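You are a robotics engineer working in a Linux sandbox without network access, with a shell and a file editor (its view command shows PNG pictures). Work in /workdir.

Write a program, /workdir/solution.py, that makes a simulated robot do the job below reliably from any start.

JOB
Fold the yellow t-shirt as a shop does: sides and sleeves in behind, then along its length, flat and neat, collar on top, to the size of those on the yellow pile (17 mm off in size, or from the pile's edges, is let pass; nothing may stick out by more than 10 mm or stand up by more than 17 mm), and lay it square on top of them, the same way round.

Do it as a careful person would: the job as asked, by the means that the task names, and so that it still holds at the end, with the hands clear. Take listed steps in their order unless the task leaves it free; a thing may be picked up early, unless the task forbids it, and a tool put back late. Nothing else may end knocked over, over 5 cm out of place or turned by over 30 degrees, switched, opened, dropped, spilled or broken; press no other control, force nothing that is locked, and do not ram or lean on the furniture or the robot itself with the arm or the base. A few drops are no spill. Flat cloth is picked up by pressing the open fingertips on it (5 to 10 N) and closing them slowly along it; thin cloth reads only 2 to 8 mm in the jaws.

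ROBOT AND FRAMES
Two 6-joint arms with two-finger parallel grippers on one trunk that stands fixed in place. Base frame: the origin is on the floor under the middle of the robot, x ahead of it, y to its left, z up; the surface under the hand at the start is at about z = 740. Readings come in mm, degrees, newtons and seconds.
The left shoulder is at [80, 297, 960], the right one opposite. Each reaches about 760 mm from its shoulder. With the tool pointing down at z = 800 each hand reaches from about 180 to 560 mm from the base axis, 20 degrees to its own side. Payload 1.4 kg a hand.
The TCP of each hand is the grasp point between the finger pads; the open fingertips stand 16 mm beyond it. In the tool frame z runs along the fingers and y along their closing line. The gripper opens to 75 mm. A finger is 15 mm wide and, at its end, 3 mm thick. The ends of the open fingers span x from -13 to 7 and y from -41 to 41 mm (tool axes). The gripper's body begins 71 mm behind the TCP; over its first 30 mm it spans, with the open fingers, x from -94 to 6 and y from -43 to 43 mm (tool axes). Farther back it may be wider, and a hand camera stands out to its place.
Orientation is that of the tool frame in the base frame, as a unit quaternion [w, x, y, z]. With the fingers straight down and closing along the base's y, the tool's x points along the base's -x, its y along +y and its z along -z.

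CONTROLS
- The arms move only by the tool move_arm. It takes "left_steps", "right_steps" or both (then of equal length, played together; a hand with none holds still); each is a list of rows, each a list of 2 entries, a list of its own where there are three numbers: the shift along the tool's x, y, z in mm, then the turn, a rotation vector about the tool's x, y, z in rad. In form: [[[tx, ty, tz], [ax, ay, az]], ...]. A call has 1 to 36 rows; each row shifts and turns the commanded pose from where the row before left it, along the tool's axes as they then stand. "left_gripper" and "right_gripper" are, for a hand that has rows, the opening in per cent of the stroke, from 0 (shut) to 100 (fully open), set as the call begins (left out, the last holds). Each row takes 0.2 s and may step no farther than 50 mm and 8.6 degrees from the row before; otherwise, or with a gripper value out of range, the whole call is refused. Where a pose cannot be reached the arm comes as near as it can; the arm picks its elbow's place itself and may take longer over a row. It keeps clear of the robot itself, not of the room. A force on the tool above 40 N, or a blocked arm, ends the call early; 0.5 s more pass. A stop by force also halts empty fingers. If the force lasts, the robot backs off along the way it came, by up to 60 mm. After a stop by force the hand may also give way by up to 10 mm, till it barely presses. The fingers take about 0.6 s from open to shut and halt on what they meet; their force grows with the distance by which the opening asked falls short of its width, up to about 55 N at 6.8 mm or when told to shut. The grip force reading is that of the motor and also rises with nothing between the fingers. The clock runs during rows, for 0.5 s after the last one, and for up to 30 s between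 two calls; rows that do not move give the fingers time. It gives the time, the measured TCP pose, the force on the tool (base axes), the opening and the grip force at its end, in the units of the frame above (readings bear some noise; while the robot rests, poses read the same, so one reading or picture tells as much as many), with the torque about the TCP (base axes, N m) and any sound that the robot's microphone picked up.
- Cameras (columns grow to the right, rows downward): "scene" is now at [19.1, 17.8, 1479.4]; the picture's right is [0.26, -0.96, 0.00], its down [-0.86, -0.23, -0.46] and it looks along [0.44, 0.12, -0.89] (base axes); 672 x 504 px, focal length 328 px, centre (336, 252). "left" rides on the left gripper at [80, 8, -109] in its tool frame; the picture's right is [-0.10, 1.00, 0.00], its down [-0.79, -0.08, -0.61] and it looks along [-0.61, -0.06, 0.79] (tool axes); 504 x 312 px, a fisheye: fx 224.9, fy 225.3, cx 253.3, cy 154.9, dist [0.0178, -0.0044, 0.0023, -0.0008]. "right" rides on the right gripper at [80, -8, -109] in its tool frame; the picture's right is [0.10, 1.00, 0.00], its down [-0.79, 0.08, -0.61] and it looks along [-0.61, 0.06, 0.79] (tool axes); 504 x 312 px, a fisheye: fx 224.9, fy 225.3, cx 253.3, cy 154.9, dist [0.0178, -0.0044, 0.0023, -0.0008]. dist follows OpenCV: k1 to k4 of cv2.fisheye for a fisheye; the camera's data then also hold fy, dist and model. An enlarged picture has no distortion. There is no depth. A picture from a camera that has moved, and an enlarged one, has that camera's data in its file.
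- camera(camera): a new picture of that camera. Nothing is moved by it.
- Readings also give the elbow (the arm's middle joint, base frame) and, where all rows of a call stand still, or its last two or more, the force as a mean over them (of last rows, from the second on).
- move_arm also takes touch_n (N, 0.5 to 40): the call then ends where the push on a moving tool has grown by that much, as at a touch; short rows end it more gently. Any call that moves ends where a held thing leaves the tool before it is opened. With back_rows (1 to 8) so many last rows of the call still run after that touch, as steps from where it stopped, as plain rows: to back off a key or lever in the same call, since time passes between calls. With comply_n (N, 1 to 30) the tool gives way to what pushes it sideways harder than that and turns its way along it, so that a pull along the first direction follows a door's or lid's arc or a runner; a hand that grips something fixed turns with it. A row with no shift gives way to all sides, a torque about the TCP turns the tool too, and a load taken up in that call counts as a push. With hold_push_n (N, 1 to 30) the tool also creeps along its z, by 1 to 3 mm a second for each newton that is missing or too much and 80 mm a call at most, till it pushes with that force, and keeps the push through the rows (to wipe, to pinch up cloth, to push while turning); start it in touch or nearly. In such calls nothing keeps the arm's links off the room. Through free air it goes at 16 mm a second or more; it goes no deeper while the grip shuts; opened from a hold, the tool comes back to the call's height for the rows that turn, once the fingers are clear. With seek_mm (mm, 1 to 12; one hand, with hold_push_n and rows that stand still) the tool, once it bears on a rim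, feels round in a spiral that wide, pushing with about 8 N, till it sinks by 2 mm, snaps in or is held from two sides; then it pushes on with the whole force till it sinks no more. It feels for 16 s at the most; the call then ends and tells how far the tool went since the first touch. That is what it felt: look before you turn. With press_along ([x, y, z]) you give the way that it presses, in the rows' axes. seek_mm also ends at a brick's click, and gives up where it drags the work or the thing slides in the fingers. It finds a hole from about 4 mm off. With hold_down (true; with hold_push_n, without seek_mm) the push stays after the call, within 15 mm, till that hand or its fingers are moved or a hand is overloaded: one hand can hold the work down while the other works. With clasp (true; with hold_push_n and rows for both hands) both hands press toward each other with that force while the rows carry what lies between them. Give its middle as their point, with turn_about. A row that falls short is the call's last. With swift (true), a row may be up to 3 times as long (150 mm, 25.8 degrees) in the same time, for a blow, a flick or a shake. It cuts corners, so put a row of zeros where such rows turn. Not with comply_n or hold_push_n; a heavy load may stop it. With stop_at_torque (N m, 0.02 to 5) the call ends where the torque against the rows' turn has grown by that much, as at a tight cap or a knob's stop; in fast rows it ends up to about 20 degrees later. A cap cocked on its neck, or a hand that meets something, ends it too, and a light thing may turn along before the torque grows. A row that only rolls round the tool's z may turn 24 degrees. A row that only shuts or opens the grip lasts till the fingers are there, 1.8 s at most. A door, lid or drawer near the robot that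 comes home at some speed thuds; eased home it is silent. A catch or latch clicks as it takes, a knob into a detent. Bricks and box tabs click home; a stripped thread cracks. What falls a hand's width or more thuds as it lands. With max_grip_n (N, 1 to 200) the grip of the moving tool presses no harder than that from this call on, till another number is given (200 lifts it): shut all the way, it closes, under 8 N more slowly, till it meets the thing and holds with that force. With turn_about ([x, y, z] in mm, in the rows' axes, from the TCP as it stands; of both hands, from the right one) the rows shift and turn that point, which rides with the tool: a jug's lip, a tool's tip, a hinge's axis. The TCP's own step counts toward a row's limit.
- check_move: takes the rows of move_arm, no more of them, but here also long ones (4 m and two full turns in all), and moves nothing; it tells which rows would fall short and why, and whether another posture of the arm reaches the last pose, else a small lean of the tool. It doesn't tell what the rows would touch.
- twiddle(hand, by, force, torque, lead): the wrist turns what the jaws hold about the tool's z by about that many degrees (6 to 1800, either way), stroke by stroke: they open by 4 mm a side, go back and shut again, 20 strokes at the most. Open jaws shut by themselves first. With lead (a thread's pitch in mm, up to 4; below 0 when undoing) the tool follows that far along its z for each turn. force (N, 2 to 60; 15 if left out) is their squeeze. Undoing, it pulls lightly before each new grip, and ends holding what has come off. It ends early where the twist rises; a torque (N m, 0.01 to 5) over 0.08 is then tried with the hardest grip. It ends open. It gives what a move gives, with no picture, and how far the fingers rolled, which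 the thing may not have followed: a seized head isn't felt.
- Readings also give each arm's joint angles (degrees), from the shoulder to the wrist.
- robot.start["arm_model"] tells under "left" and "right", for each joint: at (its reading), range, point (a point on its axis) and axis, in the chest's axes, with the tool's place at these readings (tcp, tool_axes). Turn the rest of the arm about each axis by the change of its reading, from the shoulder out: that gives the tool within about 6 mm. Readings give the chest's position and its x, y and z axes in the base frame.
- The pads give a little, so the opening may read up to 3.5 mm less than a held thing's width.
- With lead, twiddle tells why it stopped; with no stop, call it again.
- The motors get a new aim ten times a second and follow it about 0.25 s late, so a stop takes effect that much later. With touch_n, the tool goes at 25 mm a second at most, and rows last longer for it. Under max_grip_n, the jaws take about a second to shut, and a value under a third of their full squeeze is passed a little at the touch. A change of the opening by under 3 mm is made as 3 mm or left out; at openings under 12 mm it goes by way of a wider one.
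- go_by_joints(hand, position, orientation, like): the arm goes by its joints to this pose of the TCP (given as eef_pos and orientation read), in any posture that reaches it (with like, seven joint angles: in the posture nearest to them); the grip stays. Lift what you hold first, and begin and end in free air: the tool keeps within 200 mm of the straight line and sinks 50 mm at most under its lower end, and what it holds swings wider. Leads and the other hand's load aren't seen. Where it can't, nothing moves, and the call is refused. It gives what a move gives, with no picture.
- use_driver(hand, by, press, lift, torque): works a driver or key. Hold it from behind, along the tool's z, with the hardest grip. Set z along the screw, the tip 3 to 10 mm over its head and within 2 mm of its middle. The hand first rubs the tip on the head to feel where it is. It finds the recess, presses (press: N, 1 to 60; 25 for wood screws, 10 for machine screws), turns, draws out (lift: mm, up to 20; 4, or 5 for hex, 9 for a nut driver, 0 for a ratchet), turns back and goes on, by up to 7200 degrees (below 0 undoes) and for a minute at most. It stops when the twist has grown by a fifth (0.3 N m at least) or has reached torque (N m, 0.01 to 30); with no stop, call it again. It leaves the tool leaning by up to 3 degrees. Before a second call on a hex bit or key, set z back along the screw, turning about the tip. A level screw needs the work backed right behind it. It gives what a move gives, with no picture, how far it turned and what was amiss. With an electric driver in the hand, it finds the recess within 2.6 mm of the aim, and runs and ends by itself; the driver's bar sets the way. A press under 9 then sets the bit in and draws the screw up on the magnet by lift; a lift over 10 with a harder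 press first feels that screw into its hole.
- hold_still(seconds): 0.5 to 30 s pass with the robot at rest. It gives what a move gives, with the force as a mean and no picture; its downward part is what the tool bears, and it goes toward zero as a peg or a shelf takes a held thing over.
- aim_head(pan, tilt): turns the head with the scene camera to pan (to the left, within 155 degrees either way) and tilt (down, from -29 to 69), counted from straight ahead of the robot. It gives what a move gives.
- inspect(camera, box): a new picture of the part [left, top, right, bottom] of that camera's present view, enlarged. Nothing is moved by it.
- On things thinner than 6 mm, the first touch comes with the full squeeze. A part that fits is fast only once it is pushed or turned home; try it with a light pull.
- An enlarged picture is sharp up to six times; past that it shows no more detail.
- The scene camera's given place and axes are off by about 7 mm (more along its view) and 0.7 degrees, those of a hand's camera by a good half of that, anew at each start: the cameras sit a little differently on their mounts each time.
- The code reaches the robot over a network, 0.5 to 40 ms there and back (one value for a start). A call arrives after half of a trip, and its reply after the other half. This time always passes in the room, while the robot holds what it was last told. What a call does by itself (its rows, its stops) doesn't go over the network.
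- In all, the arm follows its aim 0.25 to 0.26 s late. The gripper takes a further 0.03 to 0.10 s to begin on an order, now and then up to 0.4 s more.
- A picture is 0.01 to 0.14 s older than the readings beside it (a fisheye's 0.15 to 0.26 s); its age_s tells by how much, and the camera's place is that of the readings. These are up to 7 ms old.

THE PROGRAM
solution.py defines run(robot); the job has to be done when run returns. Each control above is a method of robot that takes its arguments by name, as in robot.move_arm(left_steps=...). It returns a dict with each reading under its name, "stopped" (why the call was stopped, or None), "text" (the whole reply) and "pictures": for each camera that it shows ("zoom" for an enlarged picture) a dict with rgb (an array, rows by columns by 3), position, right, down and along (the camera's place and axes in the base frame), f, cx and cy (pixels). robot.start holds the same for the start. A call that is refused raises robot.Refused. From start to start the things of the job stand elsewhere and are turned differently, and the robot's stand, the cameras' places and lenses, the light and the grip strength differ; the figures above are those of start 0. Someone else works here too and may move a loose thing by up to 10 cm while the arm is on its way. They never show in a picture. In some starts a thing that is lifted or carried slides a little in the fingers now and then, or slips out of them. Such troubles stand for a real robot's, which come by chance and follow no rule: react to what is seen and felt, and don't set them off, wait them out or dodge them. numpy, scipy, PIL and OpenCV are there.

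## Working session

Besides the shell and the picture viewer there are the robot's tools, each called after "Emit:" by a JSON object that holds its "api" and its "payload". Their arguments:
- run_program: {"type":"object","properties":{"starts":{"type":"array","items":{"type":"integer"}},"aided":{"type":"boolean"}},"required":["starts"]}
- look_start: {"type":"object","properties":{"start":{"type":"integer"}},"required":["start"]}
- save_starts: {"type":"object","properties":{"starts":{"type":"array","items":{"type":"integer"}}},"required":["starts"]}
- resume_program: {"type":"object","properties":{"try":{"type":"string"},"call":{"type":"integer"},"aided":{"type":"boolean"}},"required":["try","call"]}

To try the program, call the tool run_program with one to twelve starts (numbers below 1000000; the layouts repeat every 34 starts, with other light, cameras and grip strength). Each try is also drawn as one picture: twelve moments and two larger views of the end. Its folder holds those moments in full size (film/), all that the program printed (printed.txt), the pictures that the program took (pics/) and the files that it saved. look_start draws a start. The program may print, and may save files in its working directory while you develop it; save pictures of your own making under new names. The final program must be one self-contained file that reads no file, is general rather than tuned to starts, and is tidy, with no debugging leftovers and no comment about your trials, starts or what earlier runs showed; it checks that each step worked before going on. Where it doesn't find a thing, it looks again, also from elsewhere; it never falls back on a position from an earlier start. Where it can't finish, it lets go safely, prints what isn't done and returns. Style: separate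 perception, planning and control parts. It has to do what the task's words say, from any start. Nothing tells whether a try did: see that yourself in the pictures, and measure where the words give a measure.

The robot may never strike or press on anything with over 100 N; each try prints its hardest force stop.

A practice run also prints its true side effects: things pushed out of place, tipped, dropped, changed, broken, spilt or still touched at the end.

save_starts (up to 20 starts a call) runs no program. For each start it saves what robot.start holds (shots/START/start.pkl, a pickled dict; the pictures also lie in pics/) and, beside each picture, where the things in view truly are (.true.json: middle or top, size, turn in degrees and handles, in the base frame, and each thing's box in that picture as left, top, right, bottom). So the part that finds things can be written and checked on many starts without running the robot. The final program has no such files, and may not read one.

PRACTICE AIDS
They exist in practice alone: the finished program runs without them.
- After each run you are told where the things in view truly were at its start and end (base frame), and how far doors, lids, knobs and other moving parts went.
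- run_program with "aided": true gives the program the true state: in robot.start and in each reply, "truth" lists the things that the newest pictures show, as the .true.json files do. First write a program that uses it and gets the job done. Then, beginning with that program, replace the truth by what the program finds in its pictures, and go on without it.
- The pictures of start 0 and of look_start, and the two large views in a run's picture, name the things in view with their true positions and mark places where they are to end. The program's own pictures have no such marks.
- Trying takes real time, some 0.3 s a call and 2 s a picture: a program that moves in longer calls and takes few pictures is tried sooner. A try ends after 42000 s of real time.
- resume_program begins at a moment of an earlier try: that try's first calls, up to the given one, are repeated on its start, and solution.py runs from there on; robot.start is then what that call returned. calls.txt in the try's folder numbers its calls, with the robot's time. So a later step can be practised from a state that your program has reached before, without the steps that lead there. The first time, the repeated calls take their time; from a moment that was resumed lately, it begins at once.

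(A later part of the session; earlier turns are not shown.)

```bash
cd /workdir/dev; cat kin.py; cat ctl.py
```

```text
# ---------------------------------------------------------------- kinematics

HANDS = ("left", "right")
OTHER = {"left": "right", "right": "left"}
UP = np.array([0.0, 0.0, 1.0])
TIP = np.array([-2.0, 0.0, 16.0])          # middle of the fingers' ends, tool axes
TIP_HALF_WIDTH = 8.0
PLATE = np.array([[-120.0, -415.0, 820.0], [163.0, 415.0, 882.0]])      # the slab that carries the arms
JOINT_LIMITS = np.radians([[-130, 130], [-60, 105], [34, 152], [-81, 81], [12, 168], [-112, 112]])
# Balls (link, x, y, z, radius) that hold an arm: upper arm, forearm, wrist and hand, each in its own axes.
ARM_BALLS = np.array([[0, 0, 0, 0, 50], [0, 65, 0, 2, 44], [0, 132, 0, 0, 50], [0, 201, 0, 0, 48], [0, 280, 0, 2, 60],
                      [1, 61, 0, 26, 46], [1, 31, 0, 58, 85], [1, 115, 0, 10, 40], [1, 162, 0, 0, 30],
                      [1, 211, 0, 18, 42], [1, 250, 0, -22, 39], [2, 14, 0, -2, 49], [2, 96, 0, 24, 35],
                      [3, 85, 0, -118, 18], [3, 40, 0, -115, 10], [3, -85, 53, -64, 15], [3, -85, -53, -64, 15],
                      [3, -46, 0, -159, 32], [3, -44, 0, -100, 35], [3, -15, 45, -48, 15], [3, -15, -45, -48, 15],
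                      [3, -3, 30, 0, 10], [3, -3, -30, 0, 10]])
ARM_GAP = 38.0
PLATE_GAP = 18.0
JOINT_STEP = 0.25
# Balls (x, y, z, radius; tool axes) round the camera, the gripper's body and the wrist.
HAND_BALLS = np.array([[80, 0, -109, 27], [40, 0, -115, 12], [-88, 37, -80, 10], [-88, -37, -80, 10],
                       [0, 37, -80, 10], [0, -37, -80, 10], [-44, 0, -140, 45], [-44, 0, -205, 52]], float)


def turn_matrix(axis, angle):
    return cv2.Rodrigues(np.asarray(axis, float) * angle)[0]


def quaternion_matrix(q):
    return Rot.from_quat([q[1], q[2], q[3], q[0]]).as_matrix()


def cross(a, b):
    return a[..., [1, 2, 0]] * b[..., [2, 0, 1]] - a[..., [2, 0, 1]] * b[..., [1, 2, 0]]


def ball_gaps(a, b):
    return np.linalg.norm(a[:, None] - b[None], axis=2) - ARM_BALLS[:, 4, None] - ARM_BALLS[:, 4]


@dataclass
class Goal:
    """Where the fingertips are to be, and how the hand should stand (degrees).

    The jaws close across the heading. Lean points the fingers along the heading, tilt points them to its left.
    Slack 0 holds tilt and heading fast, slack 1 lets them yield to the reach; the lean always yields.
    A firm goal (1) keeps an edge that was pinched at this lean pointing along the heading, whatever else yields.
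    """
    tip: np.ndarray
    heading: float
    lean: float = 0.0
    tilt: float = 0.0
    slack: float = 0.0
    floor: float = TABLE_Z
    firm: float = 0.0

    def toward(self, other, share):
        return Goal(*(a + (b - a) * share for a, b in zip(astuple(self), astuple(other))))

    def but(self, shift=(0, 0, 0), **changes):
        return replace(self, tip=self.tip + np.asarray(shift, float), **changes)


class Chain:
    """One arm's joints and links."""

    JOINTS = [0, 1, 3, 4, 5, 6]

    def __init__(self, start, hand):
        model = start["arm_model"][hand]
        chest_axes, chest = np.array(start["chest axes"]), np.array(start["chest position"])
        self.zero = np.radians(np.array(model["at"])[self.JOINTS])
        self.points = np.array(model["point"])[self.JOINTS] @ chest_axes + chest
        axes = np.array(model["axis"])[self.JOINTS] @ chest_axes
        self.axes = axes / np.linalg.norm(axes, axis=1, keepdims=True)
        self.tcp = np.array(start[hand + "_eef_pos"], float)
        self.tool = quaternion_matrix(start[hand + "_orientation"])
        self.shift, self.offsets = np.zeros(3), np.zeros(6)
        self.side = 1 if hand == "left" else -1
        self.caution = 0            # raised to keep farther from the joints' ends and from the other arm

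    def forward(self, q, shift=0.0):
        """TCP, tool axes, and a point on and the axis of each joint."""
        turn, place, points, axes = np.eye(3), np.zeros(3) + shift, [], []
        for axis, point, angle in zip(self.axes, self.points, q - self.zero):
            points.append(turn @ point + place)
            axes.append(turn @ axis)
            turn = turn @ turn_matrix(axis, angle)
            place = points[-1] - turn @ point
        return turn @ self.tcp + place, turn @ self.tool, np.array(points), np.array(axes)

    def tip(self, q):
        tcp, tool, _, _ = self.forward(q, self.shift)
        return tcp + tool @ TIP - UP * TIP_HALF_WIDTH * abs(tool[2, 0])

    def goal(self, q, near_heading):
        """The goal that this posture fulfils."""
        tool = self.forward(q)[1]
        heading = np.degrees(np.arctan2(-tool[0, 1], tool[1, 1]))
        heading = near_heading + (heading - near_heading + 180) % 360 - 180
        return Goal(self.tip(q), heading, np.degrees(np.arctan2(-tool[2, 0], -tool[2, 2])),
                    np.degrees(np.arcsin(tool[2, 1])))

    def balls(self, q):
        """Centres of the ARM_BALLS, as the robot itself reckons them."""
        tcp, tool, points, axes = self.forward(q - self.offsets)
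        along = np.diff(points[1:5], axis=0)
        along /= np.linalg.norm(along, axis=1, keepdims=True)
        frames = np.r_[np.stack([along, np.tile(axes[1], (3, 1)), cross(along, axes[1])], -1), [tool]]
        link = ARM_BALLS[:, 0]
        return np.r_[points[1:4], [tcp]][link] + np.einsum("kij,kj->ki", frames[link], ARM_BALLS[:, 1:4])

    def _errors(self, q, goal, other, before):
        """Weighted misses of the goal, of the joint limits and of the clearances, and their slopes."""
        tcp, tool, points, axes = self.forward(q, self.shift)
        ahead, left = np.r_[direction(goal.heading), 0], np.r_[direction(goal.heading + 90), 0]
        end = tcp + tool @ TIP
        misses = [(end - UP * TIP_HALF_WIDTH * abs(tool[2, 0]) - goal.tip) / 0.3]
        slopes = [cross(axes, end - points).T / 0.3]
        tilt, lean = np.radians(goal.tilt), np.radians(goal.lean)
        upright = UP * np.cos(tilt) - left * np.sin(tilt)
        beside = ahead * np.cos(lean) + upright * np.sin(lean)
        squares = (tool[:, 1], upright, 0.7 + 14 * goal.slack), (tool[:, 1], ahead, 3 + 12 * goal.slack), (tool[:, 2], beside, 15)
        if goal.firm > 0.5:
            edge = tool[:, 2] * np.sin(lean) - tool[:, 0] * np.cos(lean)
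            squares = (tool[:, 1], upright, 6), (edge, left, 1), (edge, UP, 5)
        for axis, normal, give in squares:
            misses.append([axis @ normal / np.radians(give)])
            slopes.append([cross(axes, axis) @ normal / np.radians(give)])
        beyond = q - self.offsets - np.clip(q - self.offsets, *(JOINT_LIMITS + self.caution * np.radians([3, -3])).T)
        if before is not None:
            beyond += q - np.clip(q, before - JOINT_STEP, before + JOINT_STEP)
        misses.append(beyond / 0.005)
        slopes.append(np.diag(beyond != 0) / 0.005)
        centres = tcp + HAND_BALLS[:, :3] @ tool.T
        for centre, room in zip(centres, centres[:, 2] - goal.floor - HAND_BALLS[:, 3] - 10):
            if room < 0:
                misses.append([room])
                slopes.append([cross(axes, centre - points) @ UP])
        own = self.balls(q) if other is not None or end[0] < 360 else None
        if own is not None:
            off_plate = own - np.clip(own, *PLATE)
            off_plate[~off_plate.any(1)] = (1e-3, 0, 0)
            rooms = np.linalg.norm(off_plate, axis=1) - ARM_BALLS[:, 4] - PLATE_GAP - 8 * self.caution
            for i in np.nonzero((rooms < 0) & (ARM_BALLS[:, 0] == 3))[0]:
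                misses.append([rooms[i]])
                slopes.append([cross(axes, own[i] - points) @ off_plate[i] / np.linalg.norm(off_plate[i])])
        if other is not None:
            gaps = ball_gaps(own, other) - 12 * self.caution
            for i in np.nonzero(gaps.min(1) < ARM_GAP)[0]:
                way = own[i] - other[gaps[i].argmin()]
                moving = np.arange(6) < (2, 3, 4, 6)[ARM_BALLS[i, 0]]
                misses.append([(gaps[i].min() - ARM_GAP) / 2])
                slopes.append([cross(axes, own[i] - points) @ way / np.linalg.norm(way) * moving / 2])
        return np.concatenate(misses), np.vstack(slopes)

    def guess(self, goal):
        """A rough posture for the goal."""
        base = self.points[0]
        toward = bearing(goal.tip - base)
        roll = (goal.heading - toward + 180) % 360 - 180
        return np.radians([toward * np.sign(self.axes[0, 2]), 35, 95, 40, 90, np.clip(roll, -105, 105) * self.side])

    def solve(self, goal, q=None, other=None, before=None):
        """The posture that best meets the goal, and its miss (under 10 is good).

        It keeps clear of the other arm's balls, and within one row's step of the posture before.
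        """
        q = self.guess(goal) if q is None else q
        misses, slopes = self._errors(q, goal, other, before)
        damping = 2.0
        for _ in range(60):
            step = -np.linalg.solve(slopes.T @ slopes + damping * np.eye(6), slopes.T @ misses)
            step *= min(1.0, 0.15 / (np.abs(step).max() + 1e-12))
            q = q + step
            misses, slopes = self._errors(q, goal, other, before)
            if np.abs(step).max() < 3e-4:
                break
            damping *= 1.18
        return q, float(misses @ misses)


def solve_both(chains, goals, postures, steady=False):
    """Postures for the hands that have goals, clear of each other; the worst miss; and the gap between the arms."""
    before, postures, misses = postures if steady else {}, dict(postures), {}
    for hand, goal in goals.items():
        postures[hand], misses[hand] = chains[hand].solve(goal, postures.get(hand), None, before.get(hand))
    for _ in range(4):
        balls = {hand: chains[hand].balls(postures[hand]) for hand in HANDS}
        gap = ball_gaps(*balls.values()).min()
        if gap - 12 * chains["left"].caution > ARM_GAP - 4:
            break
        for hand, goal in goals.items():
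            free = postures[hand]
            best, misses[hand] = chains[hand].solve(goal, free, balls[OTHER[hand]], before.get(hand))
            postures[hand] = best if len(goals) == 1 or _ > 0 or hand != next(iter(goals)) else (best + free) / 2
            balls[hand] = chains[hand].balls(postures[hand])
    return postures, max(misses.values()), float(ball_gaps(*balls.values()).min())

# ---------------------------------------------------------------- control

FRICTION = np.radians([0.33, 1.0, 1.15, 1.85, 1.2, 1.5])     # how far each joint trails its command
STIFFNESS = np.array([80, 80, 80, 10, 10, 10.0])              # N m for each radian that a joint is held back
FINGER_POINT = np.array([5.5, 2.5, 16.0])                     # the finger's point as the hand camera sees it, jaws shut
ROW_MM, ROW_RAD = 48.0, np.radians(8.3)
CALL_ROWS = 13
STROKE = 75.0


class Arm:
    """One arm: what it was told, what it reads, and what the pictures say about its true place."""

    def __init__(self, start, hand):
        self.hand, self.chain = hand, Chain(start, hand)
        # joint offsets (6), base shift (2), camera shift (3) and turn (3) on its mount
        self.errors = np.zeros(14)
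        self.doubt = np.diag(np.r_[np.radians([0.9, 1.5, 1.5, 2.2, 1.6, 2.3]), 6, 6, 4, 4, 5, [0.006] * 3] ** 2)
        self.seen_at = None
        self.read(start)
        self.command, self.lead, self.goal = self.pose, np.zeros(6), self.chain.goal(self.q, 0.0)

    def read(self, reply):
        self.joints = np.radians(np.array(reply[self.hand + "_joint angles"])[Chain.JOINTS])
        self.pose = np.array(reply[self.hand + "_eef_pos"]), quaternion_matrix(reply[self.hand + "_orientation"])
        self.force = np.array(reply[self.hand + "_contact_force"])
        self.opening = reply[self.hand + "_opening"]

    @property
    def q(self):
        """The joints as they truly stand."""
        return self.joints + self.errors[:6]

    @property
    def tip(self):
        return self.chain.tip(self.q)

    def friction(self, q):
        """The friction grows at the shoulder with the reach."""
        reach = np.linalg.norm((self.chain.tip(q) - self.chain.points[0])[:2])
        return FRICTION * np.r_[1, 1 + 0.0027 * max(reach - 200, 0), 1 + 0.0004 * max(reach - 200, 0), 1, 1, 1]

    def bend(self, q, force):
        """How far the command must lie beyond this posture for the fingertips to push with the force."""
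        tcp, tool, points, axes = self.chain.forward(q)
        return cross(axes, tcp + tool @ TIP - points) @ force / 1000 / STIFFNESS

    def commands(self, postures, force):
        """Poses to command so that the joints, for all their friction, pass through these true postures."""
        now, lead, poses, told = self.q, self.lead, [], []
        for q in postures:
            way, band = q - now, self.friction(q)
            moves = np.abs(way) > np.radians(0.13)
            keeps = (lead * way > 0) & (np.abs(lead) > 0.6 * band) & (np.abs(lead) < 1.6 * band) & (len(postures) <= 4)
            lead = np.where(moves & ~keeps, np.sign(way) * band, lead)
            now = np.where(moves, q, now)
            told.append(now - self.errors[:6] + lead + self.bend(now, force))
            poses.append(self.chain.forward(told[-1])[:2])
        return poses, told

    def halted(self):
        """A stop has made the measured pose the commanded one."""
        self.command, self.lead = self.pose, np.zeros(6)
        self.goal = replace(self.chain.goal(self.q, self.goal.heading), slack=self.goal.slack)

    def _camera_at(self, camera, errors):
        """The hand camera's true pose if the arm had these errors."""
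        read_tcp, read_tool, _, _ = self.chain.forward(self.joints)
        tcp, tool, _, _ = self.chain.forward(self.joints + errors[:6], np.r_[errors[6:8], 0])
        true = copy.copy(camera)
        true.position = tcp + tool @ (read_tool.T @ (camera.position - read_tcp) + errors[8:11])
        true.axes = tool @ Rot.from_rotvec(errors[11:]).as_matrix() @ read_tool.T @ camera.axes
        return true

    def true_camera(self, camera):
        return self._camera_at(camera, self.errors)

    def _slopes(self, measure):
        steps = np.diag(np.sqrt(np.diag(self.doubt)) * 0.01)
        here = measure(self.errors)
        return here, np.array([(measure(self.errors + s) - here) / s.sum() for s in steps]).T

    def _accept(self, errors, doubt):
        self.errors, self.doubt = errors, (doubt + doubt.T) / 2
        self.chain.shift, self.chain.offsets = np.r_[errors[6:8], 0], errors[:6]

    def learn_fingers(self, camera):
        """Where the camera sits on its mount, from where it sees the empty fingers' points."""
        for side in (-1, 1):
            point = (FINGER_POINT + (0, self.opening / 2, 0)) * (1, side, 1)

            def pixel(errors):
                tcp, tool, _, _ = self.chain.forward(self.joints + errors[:6], np.r_[errors[6:8], 0])
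                return self._camera_at(camera, errors).project(tcp + tool @ point)

            expected, slopes = self._slopes(pixel)
            seen = fingertip_pixel(camera, expected)
            spread = slopes @ self.doubt @ slopes.T + 1.5 ** 2 * np.eye(2)
            if seen is not None and (seen - expected) @ np.linalg.solve(spread, seen - expected) < 14:
                gain = self.doubt @ slopes.T @ np.linalg.inv(spread)
                self._accept(self.errors + gain @ (seen - expected), self.doubt - gain @ slopes @ self.doubt)

    def learn_touch(self, z, error=1.5):
        """The fingertips rest on something at height z."""
        def height(errors):
            return self.chain.tip(self.joints + errors[:6])[2:]

        expected, slopes = self._slopes(height)
        spread = slopes @ self.doubt @ slopes.T + error ** 2
        gain = self.doubt @ slopes.T / spread
        note(f"  {self.hand} touch: off {expected[0] - z:.1f} sd {np.sqrt(spread[0, 0]):.1f}")
        self._accept(self.errors + gain @ (z - expected), self.doubt - gain @ slopes @ self.doubt)

    def learn_place(self, camera, grid, field, z=CLOTH_Z):
        """Where the arm truly is, from cloth edges that the scene camera has mapped. False if they don't match."""
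        if self.seen_at is not None:
            moved = min(np.abs(self.joints - self.seen_at).max() / 0.4, 1.0)
            self.doubt[:6, :6] += np.eye(6) * np.radians(0.08 + 0.25 * moved) ** 2
        self.seen_at = self.joints
        pivot, true = self.tip, self.true_camera(camera)

        def move(errors):
            other = self._camera_at(camera, errors)
            turn = other.axes @ true.axes.T
            return np.r_[other.position - pivot - turn @ (true.position - pivot), Rot.from_matrix(turn).as_rotvec()]

        _, slopes = self._slopes(move)
        prior = slopes @ self.doubt @ slopes.T
        change, posterior, share, count = register(true, grid, field, prior, pivot, z)
        surprise = change @ np.linalg.solve(prior, change)
        note(f"  {self.hand} sees: change {change[:3].round(1)} {np.degrees(change[3:]).round(1)} share {share:.2f} n {count} surprise {surprise:.0f}")
        if share < 0.45 or count < 80 or surprise > 70:
            return False
        gain = self.doubt @ slopes.T @ np.linalg.inv(prior)
        self._accept(self.errors + gain @ change, self.doubt - gain @ (prior - posterior) @ gain.T)
        return True


class Motion:
    """Moves both arms together along planned postures."""

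    def __init__(self, robot):
        self.robot = robot
        self.arms = {hand: Arm(robot.start, hand) for hand in HANDS}
        self.chains = {hand: arm.chain for hand, arm in self.arms.items()}
        self.stopped, self.fell_short = None, False

    def _read(self, reply):
        for arm in self.arms.values():
            arm.read(reply)
        self.reply = reply

    def _call(self, rows, opening=None, **options):
        for hand in rows:
            options[hand + "_steps"] = rows[hand]
            if opening is not None:
                options[hand + "_gripper"] = 100 * opening / STROKE
        self._read(self.robot.move_arm(**options))
        self.stopped = self.reply["stopped"]
        if self.stopped:
            note(f"  STOP {self.stopped}")
            for arm in self.arms.values():
                arm.halted()

    def _find_command(self, hands):
        """After a row fell short the commanded pose is unknown; a stop at the slightest push makes it the measured one."""
        for way in (1, -1, 1):
            self._call({hand: [[(self.arms[hand].pose[1].T @ UP * way * 6).tolist(), [0, 0, 0]]] * 3 for hand in hands},
                       touch_n=0.5)
            if self.stopped:
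                return
        for hand in hands:
            self.arms[hand].halted()

    def follow(self, postures, opening=None, rest=0, forces=None):
        """Play lists of true postures, one a row; opening is in mm. Gives the reason if it ended early."""
        count = max(len(way) for way in postures.values()) + rest
        forces = forces or {hand: np.zeros(3) for hand in postures}
        plans = {hand: self.arms[hand].commands(list(way) + [way[-1]] * (count - len(way)), forces[hand])
                 for hand, way in postures.items()}
        rows, last = [], {hand: self.arms[hand].command for hand in plans}
        for i in range(count):
            steps = {hand: (poses[i][0] - last[hand][0], Rot.from_matrix(last[hand][1].T @ poses[i][1]).as_rotvec())
                     for hand, (poses, _) in plans.items()}
            parts = int(max(max(np.linalg.norm(s) / ROW_MM, np.linalg.norm(t) / ROW_RAD) for s, t in steps.values())) + 1
            for _ in range(parts):
                row = {}
                for hand, (shift, turn) in steps.items():
                    place, tool = last[hand]
                    last[hand] = place + shift / parts, tool @ Rot.from_rotvec(turn / parts).as_matrix()
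                    row[hand] = [(tool.T @ shift / parts).tolist(), (turn / parts).tolist()], last[hand], plans[hand][1][i]
                rows.append(row)
        calls = -(-len(rows) // CALL_ROWS)
        for i in range(calls):
            chunk = rows[i * len(rows) // calls:(i + 1) * len(rows) // calls]
            self._call({hand: [row[hand][0] for row in chunk] for hand in plans}, opening)
            reason = self.stopped or next((text for key, text in self.reply.items() if "hand out of reach" in key), None)
            self.fell_short = bool(reason and not self.stopped)
            if reason:
                if self.fell_short:
                    note(f"  SHORT {[k[:5] for k in self.reply if 'out of reach' in k]} {reason}")
                    self._find_command(plans)
                return reason
            for hand in plans:
                arm = self.arms[hand]
                _, arm.command, told = chunk[-1][hand]
                band = 1.6 * arm.friction(arm.q)
                arm.lead = np.clip(told - arm.joints - arm.bend(arm.q, forces[hand]), -band, band)
        return None

    def postures(self):
        return {hand: arm.q for hand, arm in self.arms.items()}

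    def glide(self, route, step=25.0, opening=None, rest=0, forces=None):
        """Move the fingertips through a list of {hand: goal}, in straight lines of `step` mm a row."""
        rows, starts = [], {hand: self.arms[hand].goal for hand in route[0]}
        for ends in route:
            length = max(max(np.linalg.norm(ends[h].tip - starts[h].tip) / step,
                             np.abs(np.subtract(astuple(ends[h])[1:4], astuple(starts[h])[1:4])).max() / 6) for h in ends)
            count = max(1, int(np.ceil(length - 0.05)))
            rows += [{h: starts[h].toward(ends[h], i / count) for h in ends} for i in range(1, count + 1)]
            starts = ends
        for caution in range(3):
            postures, now, worst = {hand: [] for hand in starts}, self.postures(), (0,)
            for chain in self.chains.values():
                chain.caution = caution
            for row in rows:
                now, miss, gap = solve_both(self.chains, row, now, steady=True)
                for hand in row:
                    postures[hand].append(now[hand])
                if miss > worst[0]: worst = (miss, gap, " ".join(f"{h[0]} {row[h].tip.round()} q {np.degrees(now[h]).round()}" for h in row))
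            if worst[0] > 15: note("  hard goal miss %.0f gap %.0f %s" % worst)
            for hand, goal in starts.items():
                self.arms[hand].goal = goal
            reason = self.follow(postures, opening, rest, forces)
            if not (reason and self.fell_short):
                break
            rows = rows[np.argmin([sum(np.linalg.norm(g.tip - self.arms[h].tip) for h, g in row.items()) for row in rows]):]
        for chain in self.chains.values():
            chain.caution = 0
        return reason

    def clearance(self, postures):
        """The least gap between the two arms in these postures."""
        return ball_gaps(*(arm.chain.balls(postures.get(hand, arm.q)) for hand, arm in self.arms.items())).min()

    def travel(self, goals, opening=None, rest=0):
        """Swing to the goals together, or one arm after the other where that keeps them farther apart."""
        ends, _, _ = solve_both(self.chains, goals, {h: q for h, q in self.postures().items() if h not in goals})

        def gap(order):
            at, least = {}, 40.0
            for hands in order:
                for share in np.linspace(0.1, 1, 10):
                    at.update({h: self.arms[h].q + share * (ends[h] - self.arms[h].q) for h in hands})
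                    least = min(least, self.clearance(at))
            return least - 5 * len(order)

        order = max([[tuple(goals)]] + ([[("left",), ("right",)], [("right",), ("left",)]] if len(goals) > 1 else []), key=gap)
        if gap(order) < 25: note(f"  travel {order} gap {gap(order):.0f}")
        for hands in order:
            reason = self.swing({hand: ends[hand] for hand in hands}, opening, rest * (hands is order[-1]))
            if reason:
                return reason
            for hand in hands:
                self.arms[hand].goal = goals[hand]
        return None

    def swing(self, ends, opening=None, rest=0, clear=850.0):
        """Go by the joints to these postures, with the empty fingertips kept high on the way."""
        count = 2
        for hand, end in ends.items():
            arm = self.arms[hand]
            poses = [arm.chain.forward(q)[:2] for q in np.linspace(arm.q, end, 9)]
            count = max(count, *(8 * max(np.linalg.norm(b[0] - a[0]) / 40, Rot.from_matrix(a[1].T @ b[1]).magnitude() / 0.125)
                                 for a, b in zip(poses, poses[1:])))
        count, postures = int(np.ceil(count)), {}
        for hand, end in ends.items():
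            arm, way = self.arms[hand], []
            heights = arm.tip[2], arm.chain.tip(end)[2]
            for i, q in enumerate(np.linspace(arm.q, end, count + 1)[1:-1], 1):
                goal = arm.chain.goal(q, 0.0)
                height = min(clear, heights[0] + 25 * i, heights[1] + 25 * (count - i))
                way.append(arm.chain.solve(goal.but(UP * max(height - goal.tip[2], 0), slack=0.3), q)[0])
            postures[hand] = way + [end]
        return self.follow(postures, opening, rest)

    def bear(self, loads):
        """Press straight down with so many newtons, from where the fingertips rest."""
        for hand, load in loads.items():
            arm = self.arms[hand]
            band = arm.friction(arm.q)
            arm.lead = np.clip(arm.bend(arm.q, -UP * load), -band / 2, band / 2)
        return self.follow({hand: [self.arms[hand].q] for hand in loads}, forces={hand: -UP * load for hand, load in loads.items()})

    def grip(self, hands, opening, **options):
        """Set the jaws and leave the arms as they are."""
        self._call({hand: [[[0, 0, 0], [0, 0, 0]]] for hand in hands}, opening, **options)
        return self.stopped
```

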